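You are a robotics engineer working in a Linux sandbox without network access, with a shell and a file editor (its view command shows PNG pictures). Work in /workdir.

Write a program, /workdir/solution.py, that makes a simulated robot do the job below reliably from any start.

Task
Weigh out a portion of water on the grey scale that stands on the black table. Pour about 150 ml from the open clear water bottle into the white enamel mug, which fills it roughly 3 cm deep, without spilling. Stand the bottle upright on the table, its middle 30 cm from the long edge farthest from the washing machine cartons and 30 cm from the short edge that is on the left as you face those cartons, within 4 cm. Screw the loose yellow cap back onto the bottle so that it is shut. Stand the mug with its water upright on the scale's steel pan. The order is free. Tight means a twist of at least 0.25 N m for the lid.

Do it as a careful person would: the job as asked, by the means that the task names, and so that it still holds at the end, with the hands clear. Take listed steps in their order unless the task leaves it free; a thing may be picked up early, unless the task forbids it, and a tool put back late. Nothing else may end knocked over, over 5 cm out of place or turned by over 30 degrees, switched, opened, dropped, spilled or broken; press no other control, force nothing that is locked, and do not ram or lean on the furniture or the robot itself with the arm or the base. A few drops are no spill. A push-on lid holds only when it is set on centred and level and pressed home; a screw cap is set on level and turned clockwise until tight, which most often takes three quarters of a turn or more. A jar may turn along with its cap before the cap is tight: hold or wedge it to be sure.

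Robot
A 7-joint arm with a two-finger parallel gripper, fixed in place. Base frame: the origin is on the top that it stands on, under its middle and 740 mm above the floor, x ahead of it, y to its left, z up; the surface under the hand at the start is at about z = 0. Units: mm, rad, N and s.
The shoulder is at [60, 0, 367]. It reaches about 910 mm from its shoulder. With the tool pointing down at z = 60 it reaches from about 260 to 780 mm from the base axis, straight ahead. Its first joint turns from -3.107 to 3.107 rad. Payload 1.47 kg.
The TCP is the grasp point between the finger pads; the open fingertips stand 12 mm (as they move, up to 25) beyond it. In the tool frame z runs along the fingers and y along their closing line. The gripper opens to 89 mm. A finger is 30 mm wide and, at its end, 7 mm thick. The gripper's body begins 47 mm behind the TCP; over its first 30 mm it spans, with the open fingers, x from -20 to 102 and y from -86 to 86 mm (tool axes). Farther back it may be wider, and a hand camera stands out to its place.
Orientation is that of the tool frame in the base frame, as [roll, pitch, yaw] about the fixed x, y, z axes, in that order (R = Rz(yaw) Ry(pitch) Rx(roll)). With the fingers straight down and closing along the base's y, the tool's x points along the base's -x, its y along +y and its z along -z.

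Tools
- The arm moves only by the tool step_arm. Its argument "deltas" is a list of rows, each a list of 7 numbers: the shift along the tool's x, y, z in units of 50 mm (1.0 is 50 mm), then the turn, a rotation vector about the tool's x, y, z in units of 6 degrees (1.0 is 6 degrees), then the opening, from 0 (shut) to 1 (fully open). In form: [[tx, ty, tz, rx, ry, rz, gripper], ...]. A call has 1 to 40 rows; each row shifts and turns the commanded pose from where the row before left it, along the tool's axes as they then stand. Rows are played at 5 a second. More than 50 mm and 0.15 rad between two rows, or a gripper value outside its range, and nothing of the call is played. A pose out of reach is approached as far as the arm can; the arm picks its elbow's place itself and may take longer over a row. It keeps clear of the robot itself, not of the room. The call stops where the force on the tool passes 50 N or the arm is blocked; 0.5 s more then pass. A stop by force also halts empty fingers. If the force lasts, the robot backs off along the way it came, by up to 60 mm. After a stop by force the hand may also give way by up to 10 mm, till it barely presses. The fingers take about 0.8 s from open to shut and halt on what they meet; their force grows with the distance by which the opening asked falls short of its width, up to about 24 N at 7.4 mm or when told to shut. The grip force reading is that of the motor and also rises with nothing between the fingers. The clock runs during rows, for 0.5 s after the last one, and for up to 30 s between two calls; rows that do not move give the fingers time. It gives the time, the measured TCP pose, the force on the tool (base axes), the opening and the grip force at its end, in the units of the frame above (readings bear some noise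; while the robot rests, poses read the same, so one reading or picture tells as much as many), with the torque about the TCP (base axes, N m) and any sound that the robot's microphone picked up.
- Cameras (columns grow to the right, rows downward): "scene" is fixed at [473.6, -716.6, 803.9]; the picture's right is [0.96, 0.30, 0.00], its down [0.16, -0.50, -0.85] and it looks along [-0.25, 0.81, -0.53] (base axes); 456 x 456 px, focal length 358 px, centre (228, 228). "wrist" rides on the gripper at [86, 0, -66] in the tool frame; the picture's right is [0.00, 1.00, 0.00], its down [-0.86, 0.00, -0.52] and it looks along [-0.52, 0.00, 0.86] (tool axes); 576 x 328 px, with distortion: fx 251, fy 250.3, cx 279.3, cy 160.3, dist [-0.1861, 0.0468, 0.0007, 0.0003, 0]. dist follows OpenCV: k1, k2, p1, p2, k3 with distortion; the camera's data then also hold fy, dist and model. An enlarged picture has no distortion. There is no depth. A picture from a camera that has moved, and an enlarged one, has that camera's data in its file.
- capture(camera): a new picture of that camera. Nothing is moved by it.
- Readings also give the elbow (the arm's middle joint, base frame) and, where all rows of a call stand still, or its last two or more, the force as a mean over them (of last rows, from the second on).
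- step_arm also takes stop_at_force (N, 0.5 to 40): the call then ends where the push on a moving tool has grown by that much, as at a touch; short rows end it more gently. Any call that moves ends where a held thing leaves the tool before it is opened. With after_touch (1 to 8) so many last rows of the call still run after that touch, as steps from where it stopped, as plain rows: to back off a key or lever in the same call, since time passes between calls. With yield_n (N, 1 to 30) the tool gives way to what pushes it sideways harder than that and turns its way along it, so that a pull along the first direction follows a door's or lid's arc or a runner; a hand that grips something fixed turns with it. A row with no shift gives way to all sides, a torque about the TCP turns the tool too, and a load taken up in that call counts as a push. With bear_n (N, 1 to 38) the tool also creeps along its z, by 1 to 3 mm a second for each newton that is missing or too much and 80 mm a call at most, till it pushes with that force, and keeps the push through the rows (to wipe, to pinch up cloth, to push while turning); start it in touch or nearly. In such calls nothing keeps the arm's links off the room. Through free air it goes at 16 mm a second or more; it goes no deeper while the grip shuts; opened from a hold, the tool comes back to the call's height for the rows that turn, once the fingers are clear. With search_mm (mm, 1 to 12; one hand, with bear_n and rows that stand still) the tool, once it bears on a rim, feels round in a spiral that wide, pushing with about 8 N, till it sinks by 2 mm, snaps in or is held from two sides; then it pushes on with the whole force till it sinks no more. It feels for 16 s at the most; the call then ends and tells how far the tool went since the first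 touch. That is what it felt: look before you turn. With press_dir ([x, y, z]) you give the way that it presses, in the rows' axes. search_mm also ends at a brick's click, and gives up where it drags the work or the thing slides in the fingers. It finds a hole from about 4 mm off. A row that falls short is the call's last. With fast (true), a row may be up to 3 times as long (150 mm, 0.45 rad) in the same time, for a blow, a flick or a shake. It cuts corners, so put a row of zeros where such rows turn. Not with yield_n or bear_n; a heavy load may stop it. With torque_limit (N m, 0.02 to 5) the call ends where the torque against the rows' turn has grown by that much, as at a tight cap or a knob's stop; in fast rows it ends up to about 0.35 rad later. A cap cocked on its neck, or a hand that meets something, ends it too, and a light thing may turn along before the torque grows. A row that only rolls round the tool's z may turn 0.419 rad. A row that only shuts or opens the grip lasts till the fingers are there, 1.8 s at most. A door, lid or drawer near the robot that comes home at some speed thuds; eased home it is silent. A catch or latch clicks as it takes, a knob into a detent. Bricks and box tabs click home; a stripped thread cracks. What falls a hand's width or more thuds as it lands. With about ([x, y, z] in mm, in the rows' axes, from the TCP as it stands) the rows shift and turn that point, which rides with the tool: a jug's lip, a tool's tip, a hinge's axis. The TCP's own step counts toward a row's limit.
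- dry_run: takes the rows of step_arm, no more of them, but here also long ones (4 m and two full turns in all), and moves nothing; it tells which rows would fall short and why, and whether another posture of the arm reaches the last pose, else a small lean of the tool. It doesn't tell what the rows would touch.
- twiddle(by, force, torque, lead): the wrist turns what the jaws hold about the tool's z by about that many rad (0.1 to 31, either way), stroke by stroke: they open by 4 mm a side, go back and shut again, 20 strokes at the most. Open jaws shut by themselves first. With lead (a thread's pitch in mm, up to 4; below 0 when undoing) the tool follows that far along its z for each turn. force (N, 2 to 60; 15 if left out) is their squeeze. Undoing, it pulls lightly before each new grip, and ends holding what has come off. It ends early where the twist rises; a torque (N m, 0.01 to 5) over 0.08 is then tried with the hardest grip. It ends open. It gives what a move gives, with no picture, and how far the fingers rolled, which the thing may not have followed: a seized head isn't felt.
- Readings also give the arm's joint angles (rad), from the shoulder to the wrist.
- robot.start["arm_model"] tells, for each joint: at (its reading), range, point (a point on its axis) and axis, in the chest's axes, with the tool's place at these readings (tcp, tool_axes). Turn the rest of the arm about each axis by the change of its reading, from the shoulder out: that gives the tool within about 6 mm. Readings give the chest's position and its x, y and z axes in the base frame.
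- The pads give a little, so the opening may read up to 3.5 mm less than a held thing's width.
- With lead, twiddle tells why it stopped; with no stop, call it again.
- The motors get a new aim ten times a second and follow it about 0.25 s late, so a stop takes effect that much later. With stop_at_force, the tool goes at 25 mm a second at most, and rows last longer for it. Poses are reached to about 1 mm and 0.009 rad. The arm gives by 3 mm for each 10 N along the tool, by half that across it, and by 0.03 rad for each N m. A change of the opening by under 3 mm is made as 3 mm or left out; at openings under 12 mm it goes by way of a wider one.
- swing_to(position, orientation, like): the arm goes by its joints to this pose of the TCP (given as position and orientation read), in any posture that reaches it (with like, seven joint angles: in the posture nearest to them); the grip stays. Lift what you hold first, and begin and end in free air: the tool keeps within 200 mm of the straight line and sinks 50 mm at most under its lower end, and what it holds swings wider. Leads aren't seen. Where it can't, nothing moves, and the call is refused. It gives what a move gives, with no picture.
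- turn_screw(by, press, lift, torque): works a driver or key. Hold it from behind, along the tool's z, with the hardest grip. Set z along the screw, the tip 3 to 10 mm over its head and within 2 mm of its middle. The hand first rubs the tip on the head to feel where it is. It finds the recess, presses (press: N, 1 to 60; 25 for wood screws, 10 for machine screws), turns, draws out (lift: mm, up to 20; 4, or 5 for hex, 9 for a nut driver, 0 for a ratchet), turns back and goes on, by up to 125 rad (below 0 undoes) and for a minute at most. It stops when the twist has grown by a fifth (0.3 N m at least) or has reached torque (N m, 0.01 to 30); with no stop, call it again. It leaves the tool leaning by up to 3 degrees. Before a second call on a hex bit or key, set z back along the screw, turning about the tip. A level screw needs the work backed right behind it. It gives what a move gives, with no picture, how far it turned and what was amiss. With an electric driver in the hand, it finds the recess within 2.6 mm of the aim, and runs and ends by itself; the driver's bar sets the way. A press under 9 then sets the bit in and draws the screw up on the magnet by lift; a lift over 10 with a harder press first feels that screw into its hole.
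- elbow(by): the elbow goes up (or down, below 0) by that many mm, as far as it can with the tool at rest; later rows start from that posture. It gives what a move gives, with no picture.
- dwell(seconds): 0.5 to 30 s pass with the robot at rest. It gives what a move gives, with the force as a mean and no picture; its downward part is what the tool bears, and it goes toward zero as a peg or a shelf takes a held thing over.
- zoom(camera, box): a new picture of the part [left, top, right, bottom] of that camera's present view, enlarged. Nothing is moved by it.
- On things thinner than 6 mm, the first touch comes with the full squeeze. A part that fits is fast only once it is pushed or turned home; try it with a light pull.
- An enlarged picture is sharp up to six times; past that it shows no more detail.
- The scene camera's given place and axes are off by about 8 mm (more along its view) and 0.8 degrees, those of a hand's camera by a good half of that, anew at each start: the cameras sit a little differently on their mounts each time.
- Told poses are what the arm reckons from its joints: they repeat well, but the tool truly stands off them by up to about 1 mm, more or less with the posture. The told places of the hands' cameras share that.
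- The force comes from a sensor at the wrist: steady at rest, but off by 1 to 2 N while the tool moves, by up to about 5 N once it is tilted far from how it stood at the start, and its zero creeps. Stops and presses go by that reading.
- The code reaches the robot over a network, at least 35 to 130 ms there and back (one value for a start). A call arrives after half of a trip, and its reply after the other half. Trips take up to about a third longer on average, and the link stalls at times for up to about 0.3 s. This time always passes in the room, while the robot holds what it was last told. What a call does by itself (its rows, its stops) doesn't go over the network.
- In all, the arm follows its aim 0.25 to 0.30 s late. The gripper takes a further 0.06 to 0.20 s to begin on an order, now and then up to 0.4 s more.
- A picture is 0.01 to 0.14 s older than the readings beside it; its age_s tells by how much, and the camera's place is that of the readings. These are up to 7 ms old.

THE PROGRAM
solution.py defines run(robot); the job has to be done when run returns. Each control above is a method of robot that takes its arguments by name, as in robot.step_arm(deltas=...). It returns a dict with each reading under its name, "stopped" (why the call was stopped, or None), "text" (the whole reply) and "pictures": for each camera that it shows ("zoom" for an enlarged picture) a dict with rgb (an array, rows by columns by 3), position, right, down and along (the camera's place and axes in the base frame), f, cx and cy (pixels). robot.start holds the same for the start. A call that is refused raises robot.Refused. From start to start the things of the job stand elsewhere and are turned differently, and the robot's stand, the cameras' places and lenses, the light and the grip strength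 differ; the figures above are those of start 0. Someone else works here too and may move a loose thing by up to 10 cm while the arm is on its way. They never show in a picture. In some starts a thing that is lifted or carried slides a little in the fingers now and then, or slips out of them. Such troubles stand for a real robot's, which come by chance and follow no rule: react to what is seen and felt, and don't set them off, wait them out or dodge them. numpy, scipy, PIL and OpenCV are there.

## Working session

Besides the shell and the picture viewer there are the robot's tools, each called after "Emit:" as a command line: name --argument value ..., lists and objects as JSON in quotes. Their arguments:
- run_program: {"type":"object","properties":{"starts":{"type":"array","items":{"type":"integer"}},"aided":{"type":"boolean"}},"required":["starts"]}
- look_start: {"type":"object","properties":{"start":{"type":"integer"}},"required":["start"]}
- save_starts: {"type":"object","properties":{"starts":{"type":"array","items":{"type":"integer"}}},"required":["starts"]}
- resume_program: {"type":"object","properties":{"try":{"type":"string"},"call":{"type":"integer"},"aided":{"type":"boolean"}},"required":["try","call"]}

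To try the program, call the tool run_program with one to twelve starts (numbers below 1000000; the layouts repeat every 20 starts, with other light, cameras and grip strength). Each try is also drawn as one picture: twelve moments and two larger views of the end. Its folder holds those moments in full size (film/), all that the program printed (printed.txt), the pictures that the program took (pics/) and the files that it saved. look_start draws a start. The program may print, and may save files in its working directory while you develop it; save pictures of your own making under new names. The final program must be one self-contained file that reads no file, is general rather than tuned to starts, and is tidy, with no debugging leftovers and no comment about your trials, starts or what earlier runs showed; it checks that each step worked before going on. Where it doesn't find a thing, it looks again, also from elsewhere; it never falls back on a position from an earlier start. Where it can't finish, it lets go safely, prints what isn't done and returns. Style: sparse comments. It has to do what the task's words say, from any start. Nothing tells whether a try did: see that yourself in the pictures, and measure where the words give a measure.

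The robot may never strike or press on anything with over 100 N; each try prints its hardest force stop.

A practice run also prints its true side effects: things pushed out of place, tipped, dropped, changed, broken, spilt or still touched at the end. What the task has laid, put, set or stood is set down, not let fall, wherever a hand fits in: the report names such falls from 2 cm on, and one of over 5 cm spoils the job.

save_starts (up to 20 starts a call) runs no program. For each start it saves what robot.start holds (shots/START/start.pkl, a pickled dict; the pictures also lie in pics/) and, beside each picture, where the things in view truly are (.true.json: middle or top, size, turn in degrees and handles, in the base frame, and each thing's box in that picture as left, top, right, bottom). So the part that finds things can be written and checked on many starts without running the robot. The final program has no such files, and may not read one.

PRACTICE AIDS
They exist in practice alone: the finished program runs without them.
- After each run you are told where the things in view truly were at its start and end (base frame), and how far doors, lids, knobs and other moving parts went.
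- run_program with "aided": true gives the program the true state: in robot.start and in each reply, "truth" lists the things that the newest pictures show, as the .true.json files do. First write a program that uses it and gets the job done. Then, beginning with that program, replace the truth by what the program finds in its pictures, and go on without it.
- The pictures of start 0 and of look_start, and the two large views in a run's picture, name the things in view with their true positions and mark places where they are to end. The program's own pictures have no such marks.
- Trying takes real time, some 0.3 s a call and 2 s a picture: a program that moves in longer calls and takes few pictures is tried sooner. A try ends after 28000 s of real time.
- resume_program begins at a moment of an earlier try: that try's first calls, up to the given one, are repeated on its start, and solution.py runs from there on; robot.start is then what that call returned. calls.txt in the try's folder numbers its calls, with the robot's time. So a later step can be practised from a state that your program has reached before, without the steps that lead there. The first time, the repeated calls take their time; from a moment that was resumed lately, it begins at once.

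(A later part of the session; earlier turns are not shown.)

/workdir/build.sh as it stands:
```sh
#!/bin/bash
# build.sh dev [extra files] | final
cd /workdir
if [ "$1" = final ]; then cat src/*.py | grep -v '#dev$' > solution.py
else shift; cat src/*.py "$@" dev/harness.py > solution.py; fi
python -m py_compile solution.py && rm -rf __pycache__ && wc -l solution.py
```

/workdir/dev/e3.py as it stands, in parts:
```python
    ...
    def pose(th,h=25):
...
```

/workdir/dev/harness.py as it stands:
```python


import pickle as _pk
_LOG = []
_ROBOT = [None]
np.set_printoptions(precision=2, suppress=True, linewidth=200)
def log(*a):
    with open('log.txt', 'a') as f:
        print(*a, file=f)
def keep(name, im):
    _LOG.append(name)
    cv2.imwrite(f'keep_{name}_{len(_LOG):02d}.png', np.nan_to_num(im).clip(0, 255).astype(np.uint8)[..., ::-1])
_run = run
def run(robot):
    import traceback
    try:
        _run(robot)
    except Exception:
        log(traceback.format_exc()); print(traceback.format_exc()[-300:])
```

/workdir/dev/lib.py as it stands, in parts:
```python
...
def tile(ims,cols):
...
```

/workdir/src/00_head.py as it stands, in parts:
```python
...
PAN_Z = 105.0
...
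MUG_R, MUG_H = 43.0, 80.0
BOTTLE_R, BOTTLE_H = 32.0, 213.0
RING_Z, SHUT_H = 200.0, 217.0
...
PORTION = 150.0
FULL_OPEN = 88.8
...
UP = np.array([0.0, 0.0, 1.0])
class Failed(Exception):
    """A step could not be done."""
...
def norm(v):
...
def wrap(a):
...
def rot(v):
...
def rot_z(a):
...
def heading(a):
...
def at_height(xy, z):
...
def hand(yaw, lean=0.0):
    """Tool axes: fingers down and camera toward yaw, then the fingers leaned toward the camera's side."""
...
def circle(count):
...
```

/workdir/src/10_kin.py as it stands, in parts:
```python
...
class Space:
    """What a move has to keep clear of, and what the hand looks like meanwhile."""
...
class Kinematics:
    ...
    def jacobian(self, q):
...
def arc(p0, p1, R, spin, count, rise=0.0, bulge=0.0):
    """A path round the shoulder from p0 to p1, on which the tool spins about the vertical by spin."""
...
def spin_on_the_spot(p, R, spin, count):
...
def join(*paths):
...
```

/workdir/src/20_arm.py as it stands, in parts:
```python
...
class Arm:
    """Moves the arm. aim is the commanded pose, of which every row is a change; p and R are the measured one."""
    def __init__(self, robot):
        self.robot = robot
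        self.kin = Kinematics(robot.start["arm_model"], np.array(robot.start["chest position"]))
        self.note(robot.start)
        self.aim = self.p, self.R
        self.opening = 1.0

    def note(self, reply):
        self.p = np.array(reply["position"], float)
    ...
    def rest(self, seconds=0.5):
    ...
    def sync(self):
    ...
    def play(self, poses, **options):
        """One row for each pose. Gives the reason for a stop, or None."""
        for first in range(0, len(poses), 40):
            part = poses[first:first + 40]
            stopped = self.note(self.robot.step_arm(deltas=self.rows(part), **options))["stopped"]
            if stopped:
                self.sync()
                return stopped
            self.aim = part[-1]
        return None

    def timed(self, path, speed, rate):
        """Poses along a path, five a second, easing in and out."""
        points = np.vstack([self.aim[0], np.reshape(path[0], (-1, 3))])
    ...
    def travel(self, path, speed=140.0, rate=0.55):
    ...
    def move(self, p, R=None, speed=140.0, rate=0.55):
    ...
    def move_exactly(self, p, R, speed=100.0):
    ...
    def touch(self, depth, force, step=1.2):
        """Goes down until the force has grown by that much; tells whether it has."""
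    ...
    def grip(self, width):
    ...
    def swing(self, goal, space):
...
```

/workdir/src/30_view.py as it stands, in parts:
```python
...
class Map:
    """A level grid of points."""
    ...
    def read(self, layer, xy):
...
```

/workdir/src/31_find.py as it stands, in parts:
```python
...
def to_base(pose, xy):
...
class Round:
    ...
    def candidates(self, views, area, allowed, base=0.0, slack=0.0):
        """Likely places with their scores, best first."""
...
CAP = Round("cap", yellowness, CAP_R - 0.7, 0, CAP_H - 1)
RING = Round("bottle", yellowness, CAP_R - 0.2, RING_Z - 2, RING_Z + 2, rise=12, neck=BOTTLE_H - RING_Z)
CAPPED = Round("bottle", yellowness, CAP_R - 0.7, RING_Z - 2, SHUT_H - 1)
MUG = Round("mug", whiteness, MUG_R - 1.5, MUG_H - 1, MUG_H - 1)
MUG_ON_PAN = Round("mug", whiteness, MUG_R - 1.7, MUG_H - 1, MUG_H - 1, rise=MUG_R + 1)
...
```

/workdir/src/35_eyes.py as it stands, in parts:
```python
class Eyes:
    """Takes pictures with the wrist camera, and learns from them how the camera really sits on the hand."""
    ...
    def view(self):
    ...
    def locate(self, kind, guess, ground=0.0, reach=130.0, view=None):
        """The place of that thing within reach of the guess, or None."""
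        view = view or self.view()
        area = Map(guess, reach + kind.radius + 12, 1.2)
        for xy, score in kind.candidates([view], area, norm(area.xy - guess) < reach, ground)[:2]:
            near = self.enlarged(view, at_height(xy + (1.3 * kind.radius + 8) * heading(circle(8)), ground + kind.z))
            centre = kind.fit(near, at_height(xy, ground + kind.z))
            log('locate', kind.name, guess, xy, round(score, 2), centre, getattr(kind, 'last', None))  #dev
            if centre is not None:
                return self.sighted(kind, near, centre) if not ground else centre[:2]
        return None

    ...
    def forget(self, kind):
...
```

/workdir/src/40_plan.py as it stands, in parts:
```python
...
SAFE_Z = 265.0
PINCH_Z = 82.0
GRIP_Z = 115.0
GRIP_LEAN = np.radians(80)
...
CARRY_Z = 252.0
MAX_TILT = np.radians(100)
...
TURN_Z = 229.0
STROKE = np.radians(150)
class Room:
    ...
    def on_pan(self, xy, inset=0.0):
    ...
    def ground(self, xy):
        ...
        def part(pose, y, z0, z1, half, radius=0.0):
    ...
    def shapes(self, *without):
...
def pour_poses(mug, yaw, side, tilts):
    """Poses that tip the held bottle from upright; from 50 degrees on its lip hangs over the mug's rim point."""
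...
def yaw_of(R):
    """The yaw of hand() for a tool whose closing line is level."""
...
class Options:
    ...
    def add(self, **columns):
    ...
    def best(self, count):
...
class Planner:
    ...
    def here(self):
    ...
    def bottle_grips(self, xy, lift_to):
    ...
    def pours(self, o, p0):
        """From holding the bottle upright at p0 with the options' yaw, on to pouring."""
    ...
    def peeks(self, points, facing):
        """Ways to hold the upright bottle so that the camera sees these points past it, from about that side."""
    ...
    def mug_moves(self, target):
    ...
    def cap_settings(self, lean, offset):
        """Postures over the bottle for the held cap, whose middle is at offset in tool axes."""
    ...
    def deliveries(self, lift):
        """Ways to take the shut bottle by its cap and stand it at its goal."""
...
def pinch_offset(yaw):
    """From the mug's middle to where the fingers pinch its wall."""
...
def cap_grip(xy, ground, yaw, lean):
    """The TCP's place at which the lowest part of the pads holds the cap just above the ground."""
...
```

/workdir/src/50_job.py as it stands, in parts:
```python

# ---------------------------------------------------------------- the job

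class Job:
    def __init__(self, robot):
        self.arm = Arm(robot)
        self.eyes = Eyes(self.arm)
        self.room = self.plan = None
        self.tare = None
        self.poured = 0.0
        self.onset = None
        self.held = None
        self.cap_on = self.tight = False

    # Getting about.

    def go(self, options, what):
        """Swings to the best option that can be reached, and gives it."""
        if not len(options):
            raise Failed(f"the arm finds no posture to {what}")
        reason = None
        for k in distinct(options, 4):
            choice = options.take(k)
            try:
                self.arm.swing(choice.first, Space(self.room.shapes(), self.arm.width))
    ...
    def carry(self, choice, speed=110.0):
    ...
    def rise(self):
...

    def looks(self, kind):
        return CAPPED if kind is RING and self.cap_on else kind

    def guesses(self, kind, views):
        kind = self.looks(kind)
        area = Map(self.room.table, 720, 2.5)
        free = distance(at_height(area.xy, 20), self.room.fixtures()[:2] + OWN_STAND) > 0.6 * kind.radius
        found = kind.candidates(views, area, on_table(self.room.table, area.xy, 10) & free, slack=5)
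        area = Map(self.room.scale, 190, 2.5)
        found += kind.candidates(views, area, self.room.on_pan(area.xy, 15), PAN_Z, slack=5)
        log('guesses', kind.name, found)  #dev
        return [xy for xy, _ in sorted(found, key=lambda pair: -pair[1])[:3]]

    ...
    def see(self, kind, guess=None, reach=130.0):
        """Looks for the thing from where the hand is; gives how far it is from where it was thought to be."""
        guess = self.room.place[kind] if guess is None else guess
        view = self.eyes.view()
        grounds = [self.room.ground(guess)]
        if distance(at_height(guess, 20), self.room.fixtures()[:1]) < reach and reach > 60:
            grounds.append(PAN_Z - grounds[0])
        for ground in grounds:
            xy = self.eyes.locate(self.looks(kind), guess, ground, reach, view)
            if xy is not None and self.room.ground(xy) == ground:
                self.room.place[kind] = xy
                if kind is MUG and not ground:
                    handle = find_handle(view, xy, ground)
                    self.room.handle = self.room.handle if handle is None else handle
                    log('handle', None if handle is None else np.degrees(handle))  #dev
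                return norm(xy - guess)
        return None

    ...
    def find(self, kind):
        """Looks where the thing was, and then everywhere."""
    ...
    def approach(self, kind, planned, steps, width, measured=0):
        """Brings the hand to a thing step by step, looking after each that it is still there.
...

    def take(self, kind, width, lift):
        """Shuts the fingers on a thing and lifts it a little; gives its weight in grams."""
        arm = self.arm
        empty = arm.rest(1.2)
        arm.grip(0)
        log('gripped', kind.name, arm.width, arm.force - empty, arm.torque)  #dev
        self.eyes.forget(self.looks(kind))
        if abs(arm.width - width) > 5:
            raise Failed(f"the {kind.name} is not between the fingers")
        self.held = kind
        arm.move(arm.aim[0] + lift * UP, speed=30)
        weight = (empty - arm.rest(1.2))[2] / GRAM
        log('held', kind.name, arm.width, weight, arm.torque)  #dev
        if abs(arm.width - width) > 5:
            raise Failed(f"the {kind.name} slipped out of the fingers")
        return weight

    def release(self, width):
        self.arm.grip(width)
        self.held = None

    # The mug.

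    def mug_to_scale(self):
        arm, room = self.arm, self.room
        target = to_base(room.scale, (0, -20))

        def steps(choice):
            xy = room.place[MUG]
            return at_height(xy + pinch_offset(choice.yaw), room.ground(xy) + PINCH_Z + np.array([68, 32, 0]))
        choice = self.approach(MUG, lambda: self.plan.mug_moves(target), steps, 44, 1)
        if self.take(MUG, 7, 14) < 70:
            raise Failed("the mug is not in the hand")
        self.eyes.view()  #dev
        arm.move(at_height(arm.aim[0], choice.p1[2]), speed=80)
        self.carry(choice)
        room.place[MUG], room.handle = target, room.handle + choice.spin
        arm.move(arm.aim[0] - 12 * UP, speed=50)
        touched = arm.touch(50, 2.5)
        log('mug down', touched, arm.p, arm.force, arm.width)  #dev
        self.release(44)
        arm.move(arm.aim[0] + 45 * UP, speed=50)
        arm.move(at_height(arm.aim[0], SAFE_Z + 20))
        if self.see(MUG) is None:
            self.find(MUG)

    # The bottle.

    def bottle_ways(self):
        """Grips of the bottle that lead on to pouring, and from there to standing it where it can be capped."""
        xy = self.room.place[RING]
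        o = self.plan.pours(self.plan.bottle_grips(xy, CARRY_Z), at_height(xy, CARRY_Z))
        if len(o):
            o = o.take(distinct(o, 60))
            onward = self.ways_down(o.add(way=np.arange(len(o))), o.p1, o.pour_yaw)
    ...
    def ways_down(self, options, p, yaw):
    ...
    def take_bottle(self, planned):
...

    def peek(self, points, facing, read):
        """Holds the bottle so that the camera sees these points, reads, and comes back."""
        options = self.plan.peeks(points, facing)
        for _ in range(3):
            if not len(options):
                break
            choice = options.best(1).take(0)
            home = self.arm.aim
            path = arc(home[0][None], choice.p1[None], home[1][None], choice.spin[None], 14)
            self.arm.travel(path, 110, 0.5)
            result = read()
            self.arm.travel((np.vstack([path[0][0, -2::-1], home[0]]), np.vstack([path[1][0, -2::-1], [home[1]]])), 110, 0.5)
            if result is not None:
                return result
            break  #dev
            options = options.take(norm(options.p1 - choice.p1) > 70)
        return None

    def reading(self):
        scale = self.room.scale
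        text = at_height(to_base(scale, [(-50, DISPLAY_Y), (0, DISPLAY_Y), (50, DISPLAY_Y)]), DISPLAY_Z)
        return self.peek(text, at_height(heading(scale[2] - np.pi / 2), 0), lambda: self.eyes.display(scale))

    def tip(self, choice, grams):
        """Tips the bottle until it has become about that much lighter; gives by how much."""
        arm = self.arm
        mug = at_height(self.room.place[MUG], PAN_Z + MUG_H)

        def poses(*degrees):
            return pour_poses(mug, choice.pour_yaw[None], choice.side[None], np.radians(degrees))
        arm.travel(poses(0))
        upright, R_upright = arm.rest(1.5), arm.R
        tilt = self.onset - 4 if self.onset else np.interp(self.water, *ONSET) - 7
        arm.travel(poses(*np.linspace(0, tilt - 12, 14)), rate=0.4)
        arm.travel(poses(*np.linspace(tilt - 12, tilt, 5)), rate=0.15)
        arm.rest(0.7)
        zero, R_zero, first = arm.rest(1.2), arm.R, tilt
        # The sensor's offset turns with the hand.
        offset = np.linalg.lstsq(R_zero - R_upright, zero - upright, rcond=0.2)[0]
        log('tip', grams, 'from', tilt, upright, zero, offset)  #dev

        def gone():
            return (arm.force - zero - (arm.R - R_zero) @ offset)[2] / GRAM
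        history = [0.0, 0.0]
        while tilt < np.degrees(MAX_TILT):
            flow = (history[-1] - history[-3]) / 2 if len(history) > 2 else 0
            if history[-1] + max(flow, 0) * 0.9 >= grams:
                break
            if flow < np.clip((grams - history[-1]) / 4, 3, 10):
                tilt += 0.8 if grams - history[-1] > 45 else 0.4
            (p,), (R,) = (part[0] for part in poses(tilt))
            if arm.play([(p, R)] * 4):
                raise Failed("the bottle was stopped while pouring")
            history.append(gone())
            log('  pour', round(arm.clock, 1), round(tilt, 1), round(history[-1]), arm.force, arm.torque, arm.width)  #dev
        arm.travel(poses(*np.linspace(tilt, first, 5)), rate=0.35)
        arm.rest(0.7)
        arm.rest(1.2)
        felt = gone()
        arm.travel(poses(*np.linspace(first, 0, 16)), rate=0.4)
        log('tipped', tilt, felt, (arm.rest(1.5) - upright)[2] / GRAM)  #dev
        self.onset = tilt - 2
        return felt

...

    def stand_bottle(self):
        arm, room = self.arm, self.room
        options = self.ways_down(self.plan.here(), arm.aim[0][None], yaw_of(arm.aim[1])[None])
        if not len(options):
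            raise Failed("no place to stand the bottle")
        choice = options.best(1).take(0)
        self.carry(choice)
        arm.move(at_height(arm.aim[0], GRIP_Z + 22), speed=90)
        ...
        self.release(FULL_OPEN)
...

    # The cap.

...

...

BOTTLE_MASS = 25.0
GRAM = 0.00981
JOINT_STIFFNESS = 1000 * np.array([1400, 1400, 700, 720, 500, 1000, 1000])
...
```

```bash
cd /workdir && python - <<'E'
s=open('src/50_job.py').read()
head='''

# ---------------------------------------------------------------- the job

GRAM = 0.00981
BOTTLE_MASS = 25.0
# The tilt in degrees at which the bottle begins to pour, by the grams in it.
ONSET = [50, 100, 150, 250, 400, 450, 475, 500], [99, 96, 93, 87, 78, 68, 60, 54]
JOINT_STIFFNESS = 1000 * np.array([1400, 1400, 700, 720, 500, 1000, 1000])


class Job:
    def __init__(self, robot):
        self.arm = Arm(robot)
        self.eyes = Eyes(self.arm)
        self.room = self.plan = None
        self.held = self.way_back = None
        self.tare = self.onset = None
        self.poured = self.water = 0.0
        self.cap_on = self.snug = self.tight = self.checked = False
        self.doubted = []

'''
s=head+s[s.index('    # Getting about.'):]
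s=s.replace('''    def looks(self, kind):
        return CAPPED if kind is RING and self.cap_on else kind
''','''    def looks(self, kind, ground=0.0):
        return CAPPED if kind is RING and self.cap_on else MUG_ON_PAN if kind is MUG and ground else kind
''')
s=s.replace('''        kind = self.looks(kind)
        area = Map(self.room.table, 720, 2.5)''','''        area = Map(self.room.table, 720, 2.5)''')
s=s.replace("found = kind.candidates(views, area, on_table","found = self.looks(kind).candidates(views, area, on_table")
s=s.replace('''        area = Map(self.room.scale, 190, 2.5)
        found += kind.candidates(''','''        area = Map(self.room.scale, 190, 2.0)
        found += self.looks(kind, PAN_Z).candidates(''')
s=s.replace("self.eyes.locate(self.looks(kind), guess","self.eyes.locate(self.looks(kind, ground), guess")
s=s.replace("        log('guesses', kind.name, found)  #dev","        log('guesses', kind.name, [(xy.round().tolist(), round(float(s), 2)) for xy, s in found])  #dev")
a=s.index('    def take(self, kind')
s=s[:a]+'''    def take(self, kind, width, lift):
        """Shuts the fingers on a thing and lifts it a little; gives its weight in grams."""
        arm = self.arm
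        arm.rest(0.5)
        empty = arm.rest(1.2)
        arm.grip(0)
        log('gripped', kind.name, arm.width, arm.force - empty, arm.torque)  #dev
        self.eyes.forget(self.looks(kind))
        if abs(arm.width - width) > 5:
            raise Failed(f"the {kind.name} is not between the fingers")
        self.held, arm.trail = kind, [arm.aim]
        arm.move(arm.aim[0] + lift * UP, speed=30)
        log('   ', (empty - arm.rest(0.5))[2] / GRAM)  #dev
        weight = (empty - arm.rest(1.2))[2] / GRAM
        log('held', kind.name, arm.width, round(weight), arm.torque)  #dev
        if abs(arm.width - width) > 5:
            raise Failed(f"the {kind.name} slipped out of the fingers")
        return weight

    def release(self, width):
        self.arm.grip(width)
        self.held = None

    def let_go(self):
        """Puts what the hand still holds back where it was taken, and lifts the hand clear."""
        arm = self.arm
        arm.sync()
        if self.held and arm.width > 2:
            home, *way = arm.trail
            if self.held is CAP:
                self.rise()
                arm.swing(self.way_back, Space(self.room.shapes(CAP), arm.width))
                way = []
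            way = [pose for pose in way[::-1] if pose[0][2] > home[0][2] + 25]
            if way:
                arm.travel(tuple(np.array(part) for part in zip(*way)), 90, 0.4)
            arm.move(at_height(home[0], min(arm.aim[0][2], home[0][2] + 25)), home[1], 70)
            arm.touch(30, 2.5)
        self.release(min(FULL_OPEN, arm.width + 30) if self.held else max(arm.width, 44))
        self.rise()

    # The mug.

    def mug_to_scale(self):
        arm, room = self.arm, self.room
        target = to_base(room.scale, (0, -20))

        def steps(choice):
            xy = room.place[MUG]
            return at_height(xy + pinch_offset(choice.yaw), room.ground(xy) + PINCH_Z + np.array([68, 32, 0]))
        choice = self.approach(MUG, lambda: self.plan.mug_moves(target), steps, 44, 1)
        if self.take(MUG, 7, 14) < 60:
            raise Failed("the mug is not in the hand")
        arm.move(at_height(arm.aim[0], choice.p1[2]), speed=80)
        self.carry(choice)
        self.eyes.view()  #dev
        room.place[MUG], room.handle = target, room.handle + choice.spin
        arm.move(arm.aim[0] - 8 * UP, speed=50)
        touched = arm.touch(50, 2.5)
        log('mug down', touched, arm.p, arm.force, arm.width)  #dev
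        self.release(44)
        arm.move(arm.aim[0] + 45 * UP, speed=50)
        arm.move(at_height(arm.aim[0], SAFE_Z + 20))
        if self.see(MUG) is None:
            self.find(MUG)

'''+s[s.index('    # The bottle.'):]
a=s.index('    def peek(self'); b=s.index('    def reading(self')
s=s[:a]+'''    def peek(self, points, facing, read):
        """Holds the bottle so that the camera sees these points, reads, and comes back."""
        arm, options = self.arm, self.plan.peeks(points, facing)
        home, trail = arm.aim, list(arm.trail)
        for _ in range(3):
            if not len(options):
                break
            choice = options.best(1).take(0)
            way, axes = (part[0] for part in arc(home[0][None], choice.p1[None], home[1][None], choice.spin[None], 14))
            arm.travel((way, axes), 110, 0.5)
            result = read()
            arm.travel((np.vstack([way[-2::-1], home[0]]), np.vstack([axes[-2::-1], [home[1]]])), 110, 0.5)
            arm.trail = list(trail)
            if result is not None:
                return result
            options = options.take(norm(options.p1 - choice.p1) > 70)
        log('peek failed', len(options))  #dev
        return None

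'''+s[b:]
a=s.index('    def tip(self'); b=s.index('    def stand_bottle(self')
s=s[:a]+'''    def tip(self, choice, grams):
        """Tips the bottle over the mug until it has become about that much lighter; gives by how much."""
        arm, trail = self.arm, list(self.arm.trail)
        mug = at_height(self.room.place[MUG], PAN_Z + MUG_H)
        tilt = self.onset or max(50, np.interp(self.water + 55, *ONSET))

        def sweep(first, last, rate):
            tilts = np.radians(np.linspace(first, last, 2 + int(abs(last - first) / 5)))
            arm.travel(pour_poses(mug, choice.pour_yaw[None], choice.side[None], tilts), rate=rate)
        try:
            sweep(0, tilt - 10, 0.4)
            sweep(tilt - 10, tilt, 0.15)
            arm.rest(1)
            times, lighter, zero = [], [], None
            while tilt < np.degrees(MAX_TILT):
                lighter.append(arm.rest(0.8)[2] / GRAM)
                times.append(arm.clock)
                if zero is None and len(lighter) > 1 and lighter[-1] - np.median(lighter[-5:-1]) > 12:
                    zero = np.median(lighter[-5:-1])
                log('  pour', round(arm.clock, 1), round(tilt, 1), round(lighter[-1] - lighter[0]), zero and round(lighter[-1] - zero), arm.width)  #dev
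                if zero is not None:
                    missing = grams - (lighter[-1] - zero)
                    flow = (lighter[-1] - lighter[-2]) / (times[-1] - times[-2])
                    if missing < 1.4 * max(flow, 2):
                        break
                    if flow > np.clip(missing / 8, 2, 6):
                        continue
                step = np.interp(tilt, [60, 70, 80], [3, 1.8, 0.55]) * (0.6 if grams < 50 else 1)
                sweep(tilt, tilt + step, 0.15)
                tilt += step
            self.onset = tilt - 1.5
        finally:
            sweep(np.degrees(np.arccos(np.clip((arm.aim[1] @ hand(0, GRIP_LEAN)[2])[2], -1, 1))), 0, 0.4)
            arm.trail = trail
        if zero is None:
            raise Failed("no more water comes out of the bottle")
        return lighter[-1] - zero + 6

    def pour(self):
        arm, room = self.arm, self.room
        choice = self.take_bottle(self.bottle_ways)
        self.carry(choice)
        if self.tare is None:
            self.tare = self.reading() or MUG_MASS
        for _ in range(6):
            rim = at_height(room.place[MUG] + MUG_R * heading(circle(6)), PAN_Z + MUG_H)
            moved = self.peek(rim, UP, lambda: self.see(MUG))
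            log('mug moved', moved)  #dev
            if moved is None or not self.mug_on_pan():
                raise Failed("the mug is no longer in its place on the pan")
            if moved > 8:
                options = self.plan.pours(self.plan.here().add(yaw=yaw_of(arm.aim[1])[None]), arm.aim[0])
                if not len(options):
                    raise Failed("the mug is out of the bottle's reach")
                choice = options.best(1).take(0)
                self.carry(choice)
                continue
            missing = PORTION - self.poured
            self.poured += self.tip(choice, missing if missing < 80 else missing - 38)
            shown = self.reading()
            log('poured', round(self.poured), 'shown', shown, 'tare', self.tare)  #dev
            if shown is not None and abs(shown - self.tare - self.poured) < 80:
                self.poured = shown - self.tare
            if self.portion_in():
                break
        self.stand_bottle()

'''+s[b:]
s=s.replace('''        self.carry(choice)
        arm.move(at_height(arm.aim[0], GRIP_Z + 22), speed=90)''','''        self.carry(choice)
        self.eyes.view()  #dev
        arm.move(at_height(arm.aim[0], GRIP_Z + 22), speed=90)''')
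s=s.replace("BOTTLE_MASS = 25.0\n# The","BOTTLE_MASS, MUG_MASS = 25.0, 140.0\n# The")
a=s.index('    # The cap.')
s=s[:a]+'''    def move_bottle(self):
        xy = self.room.place

        def planned():
            o = self.plan.bottle_grips(xy[RING], CARRY_Z)
            return self.ways_down(o, np.tile(at_height(xy[RING], CARRY_Z), (len(o), 1)), o.yaw)
        self.take_bottle(planned)
        self.stand_bottle()

    # The cap.

    def turns(self):
        return self.plan.turns(self.room.place[RING][None], self.room.shapes(RING))

    def take_cap(self):
        """Gives the lean of the fingers and the place of the cap's lower face in tool axes."""
        arm, room = self.arm, self.room

        def steps(choice):
            xy = room.place[CAP]
            return cap_grip(xy, room.ground(xy), choice.yaw, choice.lean) + np.array([[90], [50], [20]]) * UP
        choice = self.approach(CAP, self.plan.cap_moves, steps, 60, 1)
        self.way_back, xy = choice.first, room.place[CAP]
        arm.move_exactly(steps(choice)[-1] - 20 * UP, hand(choice.yaw, choice.lean), 40)
        offset = (at_height(xy, room.ground(xy)) - arm.p) @ arm.R * [1, 0, 1]
        log('cap offset', offset, arm.p, choice.lean)  #dev
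        self.take(CAP, 31, 10)
        self.eyes.view()  #dev
        self.rise()
        return choice.lean, offset

    def set_cap_on(self):
        arm, room = self.arm, self.room
        if not len(self.turns()):
            self.move_bottle()
        lean, offset = self.take_cap()

        def steps(choice):
            return at_height(room.place[RING], BOTTLE_H + np.array([30, 14])) - hand(choice.yaw, lean) @ offset
        choice = self.approach(RING, lambda: self.plan.cap_settings(lean, offset), steps, None, 1)
        R = hand(choice.yaw, lean)
        for aside in [(0, 0)] + list(2 * heading(choice.yaw + circle(4)[[0, 2, 1, 3]])) + list(4.5 * heading(choice.yaw + circle(2))):
            arm.move_exactly(at_height(room.place[RING] + aside, BOTTLE_H + 3) - R @ offset, R, 30)
            touched = arm.touch(14, 3)
            log('cap set', aside, touched, arm.p + arm.R @ offset, arm.force, arm.torque, arm.width)  #dev
            self.eyes.view()  #dev
            if not touched or arm.width < 26:
                raise Failed("the cap did not come down on the bottle")
            if (arm.p + arm.R @ offset)[2] < BOTTLE_H - 4:
                break
            arm.move(arm.aim[0] + 5 * UP, speed=30)
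        else:
            raise Failed("the cap does not go onto the neck")
        self.cap_on, self.held = True, None
        del room.place[CAP]
        self.eyes.forget(RING)
        if lean:
            self.release(50)
            self.rise()
        self.screw(gripped=not lean)

    def over_cap(self):
        self.approach(RING, self.turns, lambda choice: at_height(self.room.place[RING], np.array([252.0])), 50, 1)

    def screw(self, gripped=False):
        """Turns the cap down, stroke by stroke, bearing on it lightly."""
        arm, room = self.arm, self.room
        if not gripped:
            self.over_cap()
        start = hand(yaw_of(arm.R))
        for stroke in range(5):
            if stroke or not gripped:
                arm.move_exactly(at_height(room.place[RING], TURN_Z), start, 40)
                arm.grip(0)
            if abs(arm.width - 31) > 4:
                raise Failed("the cap is not between the fingers")
            p, R = arm.aim
            stopped = arm.play([(p, rot_z(-a) @ R) for a in np.linspace(0, STROKE, 14)[1:]], bear_n=5, torque_limit=0.15)
            log('stroke', stopped, arm.p, arm.torque, arm.force, arm.width)  #dev
            self.release(50)
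            arm.sync()
            turned = wrap(yaw_of(start) - yaw_of(arm.R) - STROKE / 2) + STROKE / 2
            arm.travel(spin_on_the_spot(arm.p[None], rot_z(-turned)[None] @ start, turned, 8), rate=0.7)
        self.eyes.forget(CAPPED)
        arm.move(at_height(room.place[RING], 252))
        self.snug = True
        self.see(RING, reach=20)
        self.tighten(over=True)

    def tighten(self, over=False):
        """Pins the bottle to the table with the fingertips on its cap, so that it can't turn along, and twists."""
        arm = self.arm
        if not over:
            self.over_cap()
        arm.move_exactly(at_height(self.room.place[RING], SHUT_H + 33), hand(yaw_of(arm.aim[1])))
        arm.grip(14)
        touched = arm.touch(13, 2)
        log('cap top', touched, arm.p)  #dev
        if not touched or arm.p[2] > SHUT_H + 26.5:
            self.snug = False
            raise Failed("the cap is not down on its thread")
        arm.move(arm.aim[0] + UP)
        arm.rest(2)
        zero = np.r_[arm.force, 1000 * arm.torque]
        J = arm.kin.jacobian(arm.q[None])[2][0]
        give = J / JOINT_STIFFNESS @ J.T + np.diag([0.15, 0.15, 0.31, 3e-5, 3e-5, 0])

        def press(push, twist=0.0):
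            """Brings the push to that force and every other load to nothing; tells whether all went well."""
            wrench = np.r_[arm.force, 1000 * arm.torque] - zero
            error = (wrench - [0, 0, push, 0, 0, 0]) * [0.7, 0.7, 1, 0.7, 0.7, 0]
            shift = np.r_[(give @ error)[:5] + np.r_[0, 0, 0, 4.3e-5 * error[3:5]], -twist]
            p, R = arm.aim
            stopped = arm.play([(p + t * shift[:3], rot(t * shift[3:]) @ R) for t in ((0.5, 1) if twist else (0.5, 1, 1, 1))])
            log('  press', push, arm.p, np.degrees(arm.R[:2, 2]), arm.width, (np.r_[arm.force, 1000 * arm.torque] - zero).round(1), stopped or '')  #dev
            return not stopped and arm.width < 20 and norm(arm.R[:2, 2]) < 0.05
        twists = [0.0] * 3
        if all(press(push) for push in (3, 6, 12, 20, 28, 36, 42, 42)):
            while len(twists) < 20 and np.median(twists[-3:]) < 0.335 and press(42, 0.07):
                twists.append(arm.torque[2] - zero[5] / 1000)
        for push in (28, 14):
            if arm.force[2] - zero[2] > push:
                press(push)
        arm.play([(arm.aim[0] + 20 * t * UP, arm.aim[1]) for t in (0.1, 0.2, 0.3, 0.6, 1)])
        arm.sync()
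        self.rise()
        if sorted(twists)[-2] < 0.29:
            raise Failed("the cap is not tight")
        self.tight = True

    def deliver(self):
        """Carries the shut bottle to its goal by the cap."""
        arm, room = self.arm, self.room

        def steps(choice):
            return at_height(room.place[RING], BOTTLE_H - 4 + np.array([28, 0])) - 14 * hand(choice.yaw, choice.lean)[:, 2]
        choice = self.approach(RING, lambda: self.plan.deliveries(30), steps, 60)
        if self.take(RING, 31, 10) < 40:
            raise Failed("the bottle did not come up with its cap")
        arm.move(at_height(arm.aim[0], choice.p1[2]), speed=50)
        self.carry(choice, 90)
        room.place[RING] = room.goal
        arm.move(arm.aim[0] - 15 * UP, speed=40)
        touched = arm.touch(30, 2)
        log('delivered', touched, arm.p, arm.force)  #dev
        self.release(60)
        arm.move(arm.aim[0] + 50 * UP, speed=50)

    # The whole.

    def mug_on_pan(self):
        return bool(self.room.on_pan(self.room.place[MUG], MUG_R + 8))

    def portion_in(self):
        return self.poured > PORTION - 15

    def check(self):
        """Looks where the loose things really are."""
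        for kind in list(self.room.place):
            self.find(kind)
        log('checked', {kind.name: xy for kind, xy in self.room.place.items()}, self.room.mark)  #dev

    def undone(self):
        """What is still to do, with the steps that do it."""
        if self.room is None or len(self.room.place) + self.cap_on < 3:
            return [("finding the things, and all that follows", self.survey)]
        steps = [(self.mug_on_pan(), "standing the mug on the scale", self.mug_to_scale),
                 (self.portion_in(), "pouring the portion", self.pour),
                 (self.cap_on, "setting the cap on", self.set_cap_on),
                 (self.snug, "screwing the cap down", self.screw),
                 (self.tight, "tightening the cap", self.tighten),
                 (norm(self.room.place[RING] - self.room.mark) < 30, "standing the bottle at its place", self.deliver)]
        return [(what, step) for done, what, step in steps if not done]


def run(robot):
    job = Job(robot)
    troubles, sure = [], False
    for _ in range(30):
        undone = job.undone()
        if (sure and not undone) or len(troubles) > 6:
            break
        try:
            if job.room and (not undone or job.doubted):
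                job.check()
                sure, job.doubted = True, False
            else:
                sure = False
                log('STEP', undone[0][0], round(job.arm.clock))  #dev
                undone[0][1]()
        except Failed as trouble:
            log('TROUBLE', trouble, round(job.arm.clock), job.arm.p, job.arm.width)  #dev
            troubles.append(str(trouble))
            job.doubted = True
            try:
                job.let_go()
            except Failed as trouble:
                log('TROUBLE in letting go', trouble)  #dev
                troubles.append(str(trouble))
    log('END', round(job.arm.clock), [what for what, _ in job.undone()], troubles)  #dev
    if job.undone() or not sure:
        print("Not done:", "; ".join(what for what, _ in job.undone()) or "the last check", "- because", *troubles[-1:])
'''
s=s.replace("            break  #dev\n","")
open('src/50_job.py','w').write(s)
s=open('src/20_arm.py').read()
s=s.replace('''        self.opening = 1.0
''','''        self.opening = 1.0
        self.trail = []
''')
s=s.replace('''            if stopped:
                self.sync()
                return stopped
            self.aim = part[-1]
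''','''            if stopped:
                log('    stop:', stopped[:110], self.p)  #dev
                self.sync()
                self.trail += part[:int(np.argmin([norm(p - self.p) for p, _ in part]))]
                return stopped
            self.aim = part[-1]
            self.trail += part
''')
open('src/20_arm.py','w').write(s)
s=open('src/35_eyes.py').read()
s=s.replace("log('locate', kind.name, guess, xy, round(score, 2), centre, getattr(kind, 'last', None))","log('locate', kind.name, guess.round(1), round(float(score), 2), centre, getattr(kind, 'last', None))")
open('src/35_eyes.py','w').write(s)
E
./build.sh dev
```

```text
1817 solution.py
```

Emit:
run_program --starts '[1,2,3,4,5,6]'

```text
start 1: the program ran to its end; ended at 1206 s after 1059 calls; force stops 0; side effects: water tipped; picture: runs/026_start1/film.png
truly, at the start (base frame, mm): water bottle middle [659.0, 149.0, 107.0], turned -25.0 degrees; enamel mug middle [299.0, 123.0, 40.0], turned 64.0 degrees; shop scale pan top [200.0, 445.0, 105.0], turned 0.0 degrees; lid middle [440.0, 120.0, 7.0], turned 180.0 degrees
truly, at the end (base frame, mm): water bottle middle [483.0, 515.0, 31.0], turned 28.0 degrees; enamel mug middle [202.0, 439.0, 145.0], turned 124.0 degrees
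truly, parts that move: shop scale tare button slides from 0 (shut) to 2 (open) mm: -0 at the start, -0 to -0 on the way, -0 at the end; orange gun brake knob turns from 0 (shut) to 180 (open) degrees: 0 at the start, 0 to 0 on the way, 0 at the end; orange gun hub spring slides from 0 (shut) to 4 (open) mm: -0 at the start, -0 to -0 on the way, -0 at the end; orange gun hub turns from 0 (shut) to 360 (open) degrees: -0 at the start, -0 to -0 on the way, -0 at the end; orange gun tape guide turns from 0 (shut) to 38 (open) degrees: -0.2 at the start, -0.2 to -0.2 on the way, -0.2 at the end; orange gun roller turns from 0 (shut) to 360 (open) degrees: -0 at the start, -0 to -0 on the way, -0 at the end; clear tape end turns from 0 (shut) to 140 (open) degrees: 0 at the start, 0 to 0 on the way, 0 at the end; orange gun wiper turns from -20 (shut) to 50 (open) degrees: 0 at the start, 0 to 0 on the way, 0 at the end
Not done: screwing the cap down; tightening the cap - because it found no way there; nothing moved

start 2: the program ran to its end; ended at 775 s after 580 calls; force stops 0; side effects: none; picture: runs/026_start2/film.png
truly, at the start (base frame, mm): water bottle middle [405.0, -42.0, 107.0], turned 59.0 degrees; enamel mug middle [515.0, -381.0, 40.0], turned -9.0 degrees; shop scale pan top [192.0, -450.0, 105.0], turned 90.0 degrees; shop scale middle [212.0, -450.0, 210.0], turned 90.0 degrees; shop scale tare button middle [356.0, -390.0, 64.0], slid to -0.0 (shut 0.0, open 2.0)
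truly, at the end (base frame, mm): water bottle middle [175.0, -169.0, 107.0], turned -104.0 degrees; enamel mug middle [215.0, -459.0, 145.0], turned -71.0 degrees; shop scale pan top [192.0, -450.0, 105.0], turned 90.0 degrees; shop scale middle [212.0, -450.0, 210.0], turned 90.0 degrees; shop scale tare button middle [356.0, -390.0, 64.0], slid to -0.0 (shut 0.0, open 2.0)
truly, parts that move: shop scale tare button slides from 0 (shut) to 2 (open) mm: -0 at the start, -0 to -0 on the way, -0 at the end

start 3: the program ran to its end; ended at 664 s after 481 calls; force stops 0; side effects: none; picture: runs/026_start3/film.png
truly, at the start (base frame, mm): water bottle middle [630.0, -14.0, 107.0], turned -99.0 degrees; enamel mug middle [300.0, 79.0, 40.0], turned 77.0 degrees; shop scale pan top [250.0, 450.0, 105.0], turned 0.0 degrees; shop scale tare button middle [310.0, 286.0, 64.0], slid to -0.0 (shut 0.0, open 2.0); shop scale middle [250.0, 430.0, 210.0], turned 0.0 degrees
truly, at the end (base frame, mm): water bottle middle [551.0, 356.0, 107.0], turned 166.0 degrees; enamel mug middle [255.0, 441.0, 145.0], turned 67.0 degrees; shop scale pan top [250.0, 450.0, 105.0], turned 0.0 degrees; shop scale middle [250.0, 430.0, 210.0], turned 0.0 degrees; shop scale tare button middle [310.0, 286.0, 64.0], slid to -0.0 (shut 0.0, open 2.0); lid middle [551.0, 356.0, 210.0], turned 143.0 degrees
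truly, parts that move: shop scale tare button slides from 0 (shut) to 2 (open) mm: -0 at the start, -0 to -0 on the way, -0 at the end; orange gun brake knob turns from 0 (shut) to 180 (open) degrees: 0 at the start, 0 to 0 on the way, 0 at the end

start 4: the program ran to its end; ended at 652 s after 476 calls; force stops 0; side effects: none; picture: runs/026_start4/film.png
truly, at the start (base frame, mm): water bottle middle [543.0, -36.0, 107.0], turned -121.0 degrees; enamel mug middle [340.0, -38.0, 40.0], turned -102.0 degrees; shop scale pan top [200.0, 475.0, 105.0], turned 0.0 degrees; lid middle [440.0, 120.0, 7.0], turned 180.0 degrees; shop scale middle [200.0, 455.0, 210.0], turned 0.0 degrees
truly, at the end (base frame, mm): water bottle middle [500.0, 398.0, 107.0], turned 129.0 degrees; enamel mug middle [206.0, 467.0, 145.0], turned 64.0 degrees; shop scale pan top [200.0, 475.0, 105.0], turned 0.0 degrees; shop scale middle [200.0, 455.0, 210.0], turned 0.0 degrees; shop scale tare button middle [260.0, 311.0, 64.0], slid to -0.0 (shut 0.0, open 2.0)
truly, parts that move: shop scale tare button slides from 0 (shut) to 2 (open) mm: -0 at the start, -0 to -0 on the way, -0 at the end; orange gun brake knob turns from 0 (shut) to 180 (open) degrees: 0 at the start, 0 to 0 on the way, 0 at the end

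start 5: the program ran to its end; ended at 693 s after 511 calls; force stops 0; side effects: none; picture: runs/026_start5/film.png
truly, at the start (base frame, mm): water bottle middle [383.0, 57.0, 107.0], turned -128.0 degrees; enamel mug middle [497.0, -164.0, 40.0], turned -162.0 degrees; shop scale pan top [230.0, -406.0, 105.0], turned 135.0 degrees; lid middle [240.0, -56.0, 7.0], turned -45.0 degrees; shop scale tare button middle [303.0, -248.0, 64.0], slid to -0.0 (shut 0.0, open 2.0)
truly, at the end (base frame, mm): water bottle middle [32.0, -207.0, 107.0], turned 105.0 degrees; enamel mug middle [246.0, -406.0, 145.0], turned -71.0 degrees; shop scale pan top [230.0, -406.0, 105.0], turned 135.0 degrees; shop scale middle [244.0, -392.0, 210.0], turned 135.0 degrees; shop scale tare button middle [303.0, -248.0, 64.0], slid to -0.0 (shut 0.0, open 2.0)
truly, parts that move: shop scale tare button slides from 0 (shut) to 2 (open) mm: -0 at the start, -0 to -0 on the way, -0 at the end; eighth clear tape length turns from 0 (shut) to 140 (open) degrees: 0 at the start, 0 to 0 on the way, 0 at the end; clear tape end turns from 0 (shut) to 140 (open) degrees: 0 at the start, 0 to 0 on the way, 0 at the end; seventh clear tape length turns from 0 (shut) to 140 (open) degrees: 0 at the start, 0 to 0 on the way, 0 at the end

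start 6: the program ran to its end; ended at 540 s after 391 calls; force stops 0; side effects: none; picture: runs/026_start6/film.png
truly, at the start (base frame, mm): water bottle middle [610.0, 278.0, 107.0], turned 174.0 degrees; enamel mug middle [550.0, 171.0, 40.0], turned -12.0 degrees; shop scale pan top [250.0, 447.0, 105.0], turned 0.0 degrees; lid middle [490.0, 70.0, 7.0], turned 180.0 degrees
truly, at the end (base frame, mm): water bottle middle [546.0, 350.0, 107.0], turned 46.0 degrees; enamel mug middle [252.0, 430.0, 145.0], turned 65.0 degrees; shop scale pan top [250.0, 447.0, 105.0], turned 0.0 degrees; shop scale middle [250.0, 427.0, 210.0], turned 0.0 degrees; shop scale tare button middle [310.0, 283.0, 64.0], slid to -0.0 (shut 0.0, open 2.0)
truly, parts that move: shop scale tare button slides from 0 (shut) to 2 (open) mm: -0 at the start, -0 to -0 on the way, -0 at the end
```

```bash
cd /workdir && cat > dev/sm.sh <<'E'
#!/bin/bash
# sm.sh run : compact summary
for d in $(ls -d /workdir/runs/$1* | sort -t t -k3 -n); do echo "== $(basename $d)"; grep -E "^(TROUBLE|END|poured|held bottle|approach|cap set|cap top|checked|peek failed|swing|Traceback|slid|${2:-XXXX})" $d/log.txt | sed -e 's/array//g' -e 's/  */ /g' | cut -c1-${W:-130} | head -${N:-24}; grep '  press 42' $d/log.txt | awk '{gsub(/\]/,""); printf "%s ", $NF}' | sed 's/\. / /g'; echo; done
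E
chmod +x dev/sm.sh; dev/sm.sh 026
```

```text
== 026_start1
held bottle 59.6 463 [-0.18 0.2 0.01]
peek failed 67
poured 107 shown None tare 140
peek failed 69
poured 163 shown None tare 140
cap set (0, 0) True [495.57 395.92 213.2 ] [ 0.45 -0.16 0.55] [ 0.02 0.06 -0.02] 30.8
cap set [1.73 1. ] True [497.05 397.01 213.4 ] [ 0.32 -0.14 0.6 ] [ 0.01 0.04 -0.01] 30.8
cap set [-1.73 -1. ] True [493.77 395.42 213.1 ] [ 0.45 -0.02 0.59] [ 0.02 0.07 -0.02] 30.8
cap set [-1. 1.73] True [494.56 397.55 206.7 ] [ 0.43 -0.69 0.54] [ 0.05 0.07 -0.01] 30.8
TROUBLE the cap is not between the fingers 534 [495.2 396.5 228.9] 0.0
TROUBLE it found no way there; nothing moved 664 [ 25.8 409.1 589. ] 43.6
TROUBLE it found no way there; nothing moved 767 [ -2.6 359.9 549.6] 43.6
TROUBLE it found no way there; nothing moved 880 [154.1 516.4 758.2] 43.6
TROUBLE it found no way there; nothing moved 994 [ 85.6 407.7 568.8] 43.6
TROUBLE it found no way there; nothing moved 1091 [-237.8 382.9 524.2] 43.6
TROUBLE it found no way there; nothing moved 1205 [ 30.1 463.6 597.2] 43.6
END 1206 ['screwing the cap down', 'tightening the cap'] ['the cap is not between the fingers', 'it found no way there; nothing mo

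== 026_start2
held bottle 58.8 423 [-0.05 0.08 -0.07]
peek failed 183
poured 125 shown None tare 140
peek failed 183
poured 156 shown None tare 140
cap set (0, 0) True [ 354.56 -105.97 212.89] [-0.29 -0.15 -0.03] [ 0.03 -0.06 0. ] 31.5
cap set [ 1.93 -0.52] True [ 356.55 -106.89 212.69] [-0.16 0.06 0.23] [-0.02 0. 0. ] 31.5
cap set [-1.93 0.52] True [ 353.23 -105.29 212.69] [-0.19 0.12 -0.12] [-0.01 0. 0. ] 31.5
cap set [0.52 1.93] True [ 355.82 -104.52 212.71] [-0.25 0.01 0.32] [ 0. -0.02 0. ] 31.5
cap set [-0.52 -1.93] True [ 354.03 -107.91 212.79] [0.08 0.03 0.04] [-0.03 0.03 0. ] 31.5
cap set [ 4.35 -1.16] True [ 359.83 -106.69 212.59] [-0.25 -0.02 0. ] [ 0. -0.02 0. ] 31.5
cap set [-4.35 1.16] True [ 350.65 -104.59 213. ] [ 0.05 -0.14 -0.14] [ 0. -0.01 0. ] 31.5
TROUBLE the cap does not go onto the neck 494 [ 349.1 -104.2 244.2] 31.5
checked {'cap': ([ 427.8 , -208.82]), 'bottle': ([ 354.95, -105.91]), 'mug': ([ 209.3 , -444.51])} [ 158.15 -153.97]
cap set (0, 0) True [ 354.11 -105.51 206.3 ] [-0.56 -0.11 0.24] [ 0.05 -0.01 0. ] 31.5
cap top True [ 354.7 -106. 241.8]
approach broken off bottle 0
held bottle 31.2 300 [-0.03 0. -0.01]
checked {'bottle': ([ 175.33, -167.92]), 'mug': ([ 209.5 , -444.39])} [ 158.15 -153.97]
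END 774 [] ['the cap does not go onto the neck']
-10 -10 190 220 270 360 340 
== 026_start3
TROUBLE stopped in row 10: the held thing left the tool; the commanded pose is now the measured one 165 [328. 40.4 214.1] 0.0
checked {'cap': ([489.67, 70.43]), 'bottle': ([629.87, -13.95]), 'mug': ([382.62, 19.73])} [548.52 343.43]
held bottle 60.4 420 [-0.04 -0.12 -0.06]
peek failed 113
peek failed 107
poured 125 shown None tare 140.0
peek failed 99
poured 159 shown None tare 140.0
TROUBLE stopped in row 6: the held thing left the tool; the commanded pose is now the measured one 460 [489.3 69.9 141.7] 0.0
checked {'cap': ([482.98, 72.2 ]), 'bottle': ([549.24, 352.8 ]), 'mug': ([248.78, 427.74])} [548.52 343.43]
cap set (0, 0) True [549.37 352.43 206.5 ] [-0.1 -0.06 0.24] [ 0.01 -0.01 0.01] 31.2
cap top True [549.1 352.8 242. ]
checked {'bottle': ([551.44, 356.28]), 'mug': ([249.1, 427.6])} [548.52 343.43]
END 664 [] ['stopped in row 10: the held thing left the tool; the commanded pose is now the measured one', 'stopped in row 6: the 
0 10 190 270 190 360 250 350 
== 026_start4
approach broken off mug 1
held bottle 60.7 450 [ 0.1 0.01 -0.04]
peek failed 125
poured 115 shown None tare 140
peek failed 122
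poured 149 shown None tare 140
cap set (0, 0) True [498.32 400.6 206.3 ] [-1.19 -0.24 0.34] [ 0.04 -0.15 0.01] 31.4
cap top True [500.8 398.5 242.1]
TROUBLE the cap is not tight 584 [503.1 397.1 265.3] 14.5
checked {'bottle': ([501. , 397.69]), 'mug': ([198.01, 453.42])} [499.52 399.43]
cap top True [500.6 397.4 242. ]
checked {'bottle': ([500.51, 397.5 ]), 'mug': ([199.43, 453.33])} [499.52 399.43]
END 652 [] ['the cap is not tight']
0 0 170 220 280 310 one 0 0 360 340 
== 026_start5
held bottle 60.5 423 [0.01 0.03 0.01]
peek failed 0
peek failed 0
poured 113 shown None tare 140.0
peek failed 0
poured 149 shown None tare 140.0
cap set (0, 0) True [ 6.88 -205.25 206.29] [-0.06 0.61 0.09] [-0.06 0.03 0. ] 31.6
TROUBLE the cap is not between the fingers 513 [ 5.4 -204.2 228.5] 0.0
checked {'bottle': ([ 31.53, -207.74]), 'mug': ([ 241.18, -392.03])} [ 7.16 -208.58]
approach broken off bottle 0
cap top True [ 32.5 -206.8 242.2]
checked {'bottle': ([ 31.41, -207.04]), 'mug': ([ 240.99, -391.87])} [ 7.16 -208.58]
END 692 [] ['the cap is not between the fingers']
100 40 180 220 280 350 260 330 360 350 
== 026_start6
held bottle 60.1 418 [0.05 0.05 0.17]
peek failed 154
poured 108 shown None tare 140
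peek failed 154
poured 144 shown None tare 140
cap set (0, 0) True [546.79 344.49 206.8 ] [-0.65 0.33 0.13] [-0.03 -0.05 0. ] 31.7
cap top True [547. 351.6 242.3]
checked {'bottle': ([546.44, 350.89]), 'mug': ([245.7 , 417.32])} [548.52 343.43]
END 539 [] []
0 0 200 240 260 370 360 
```

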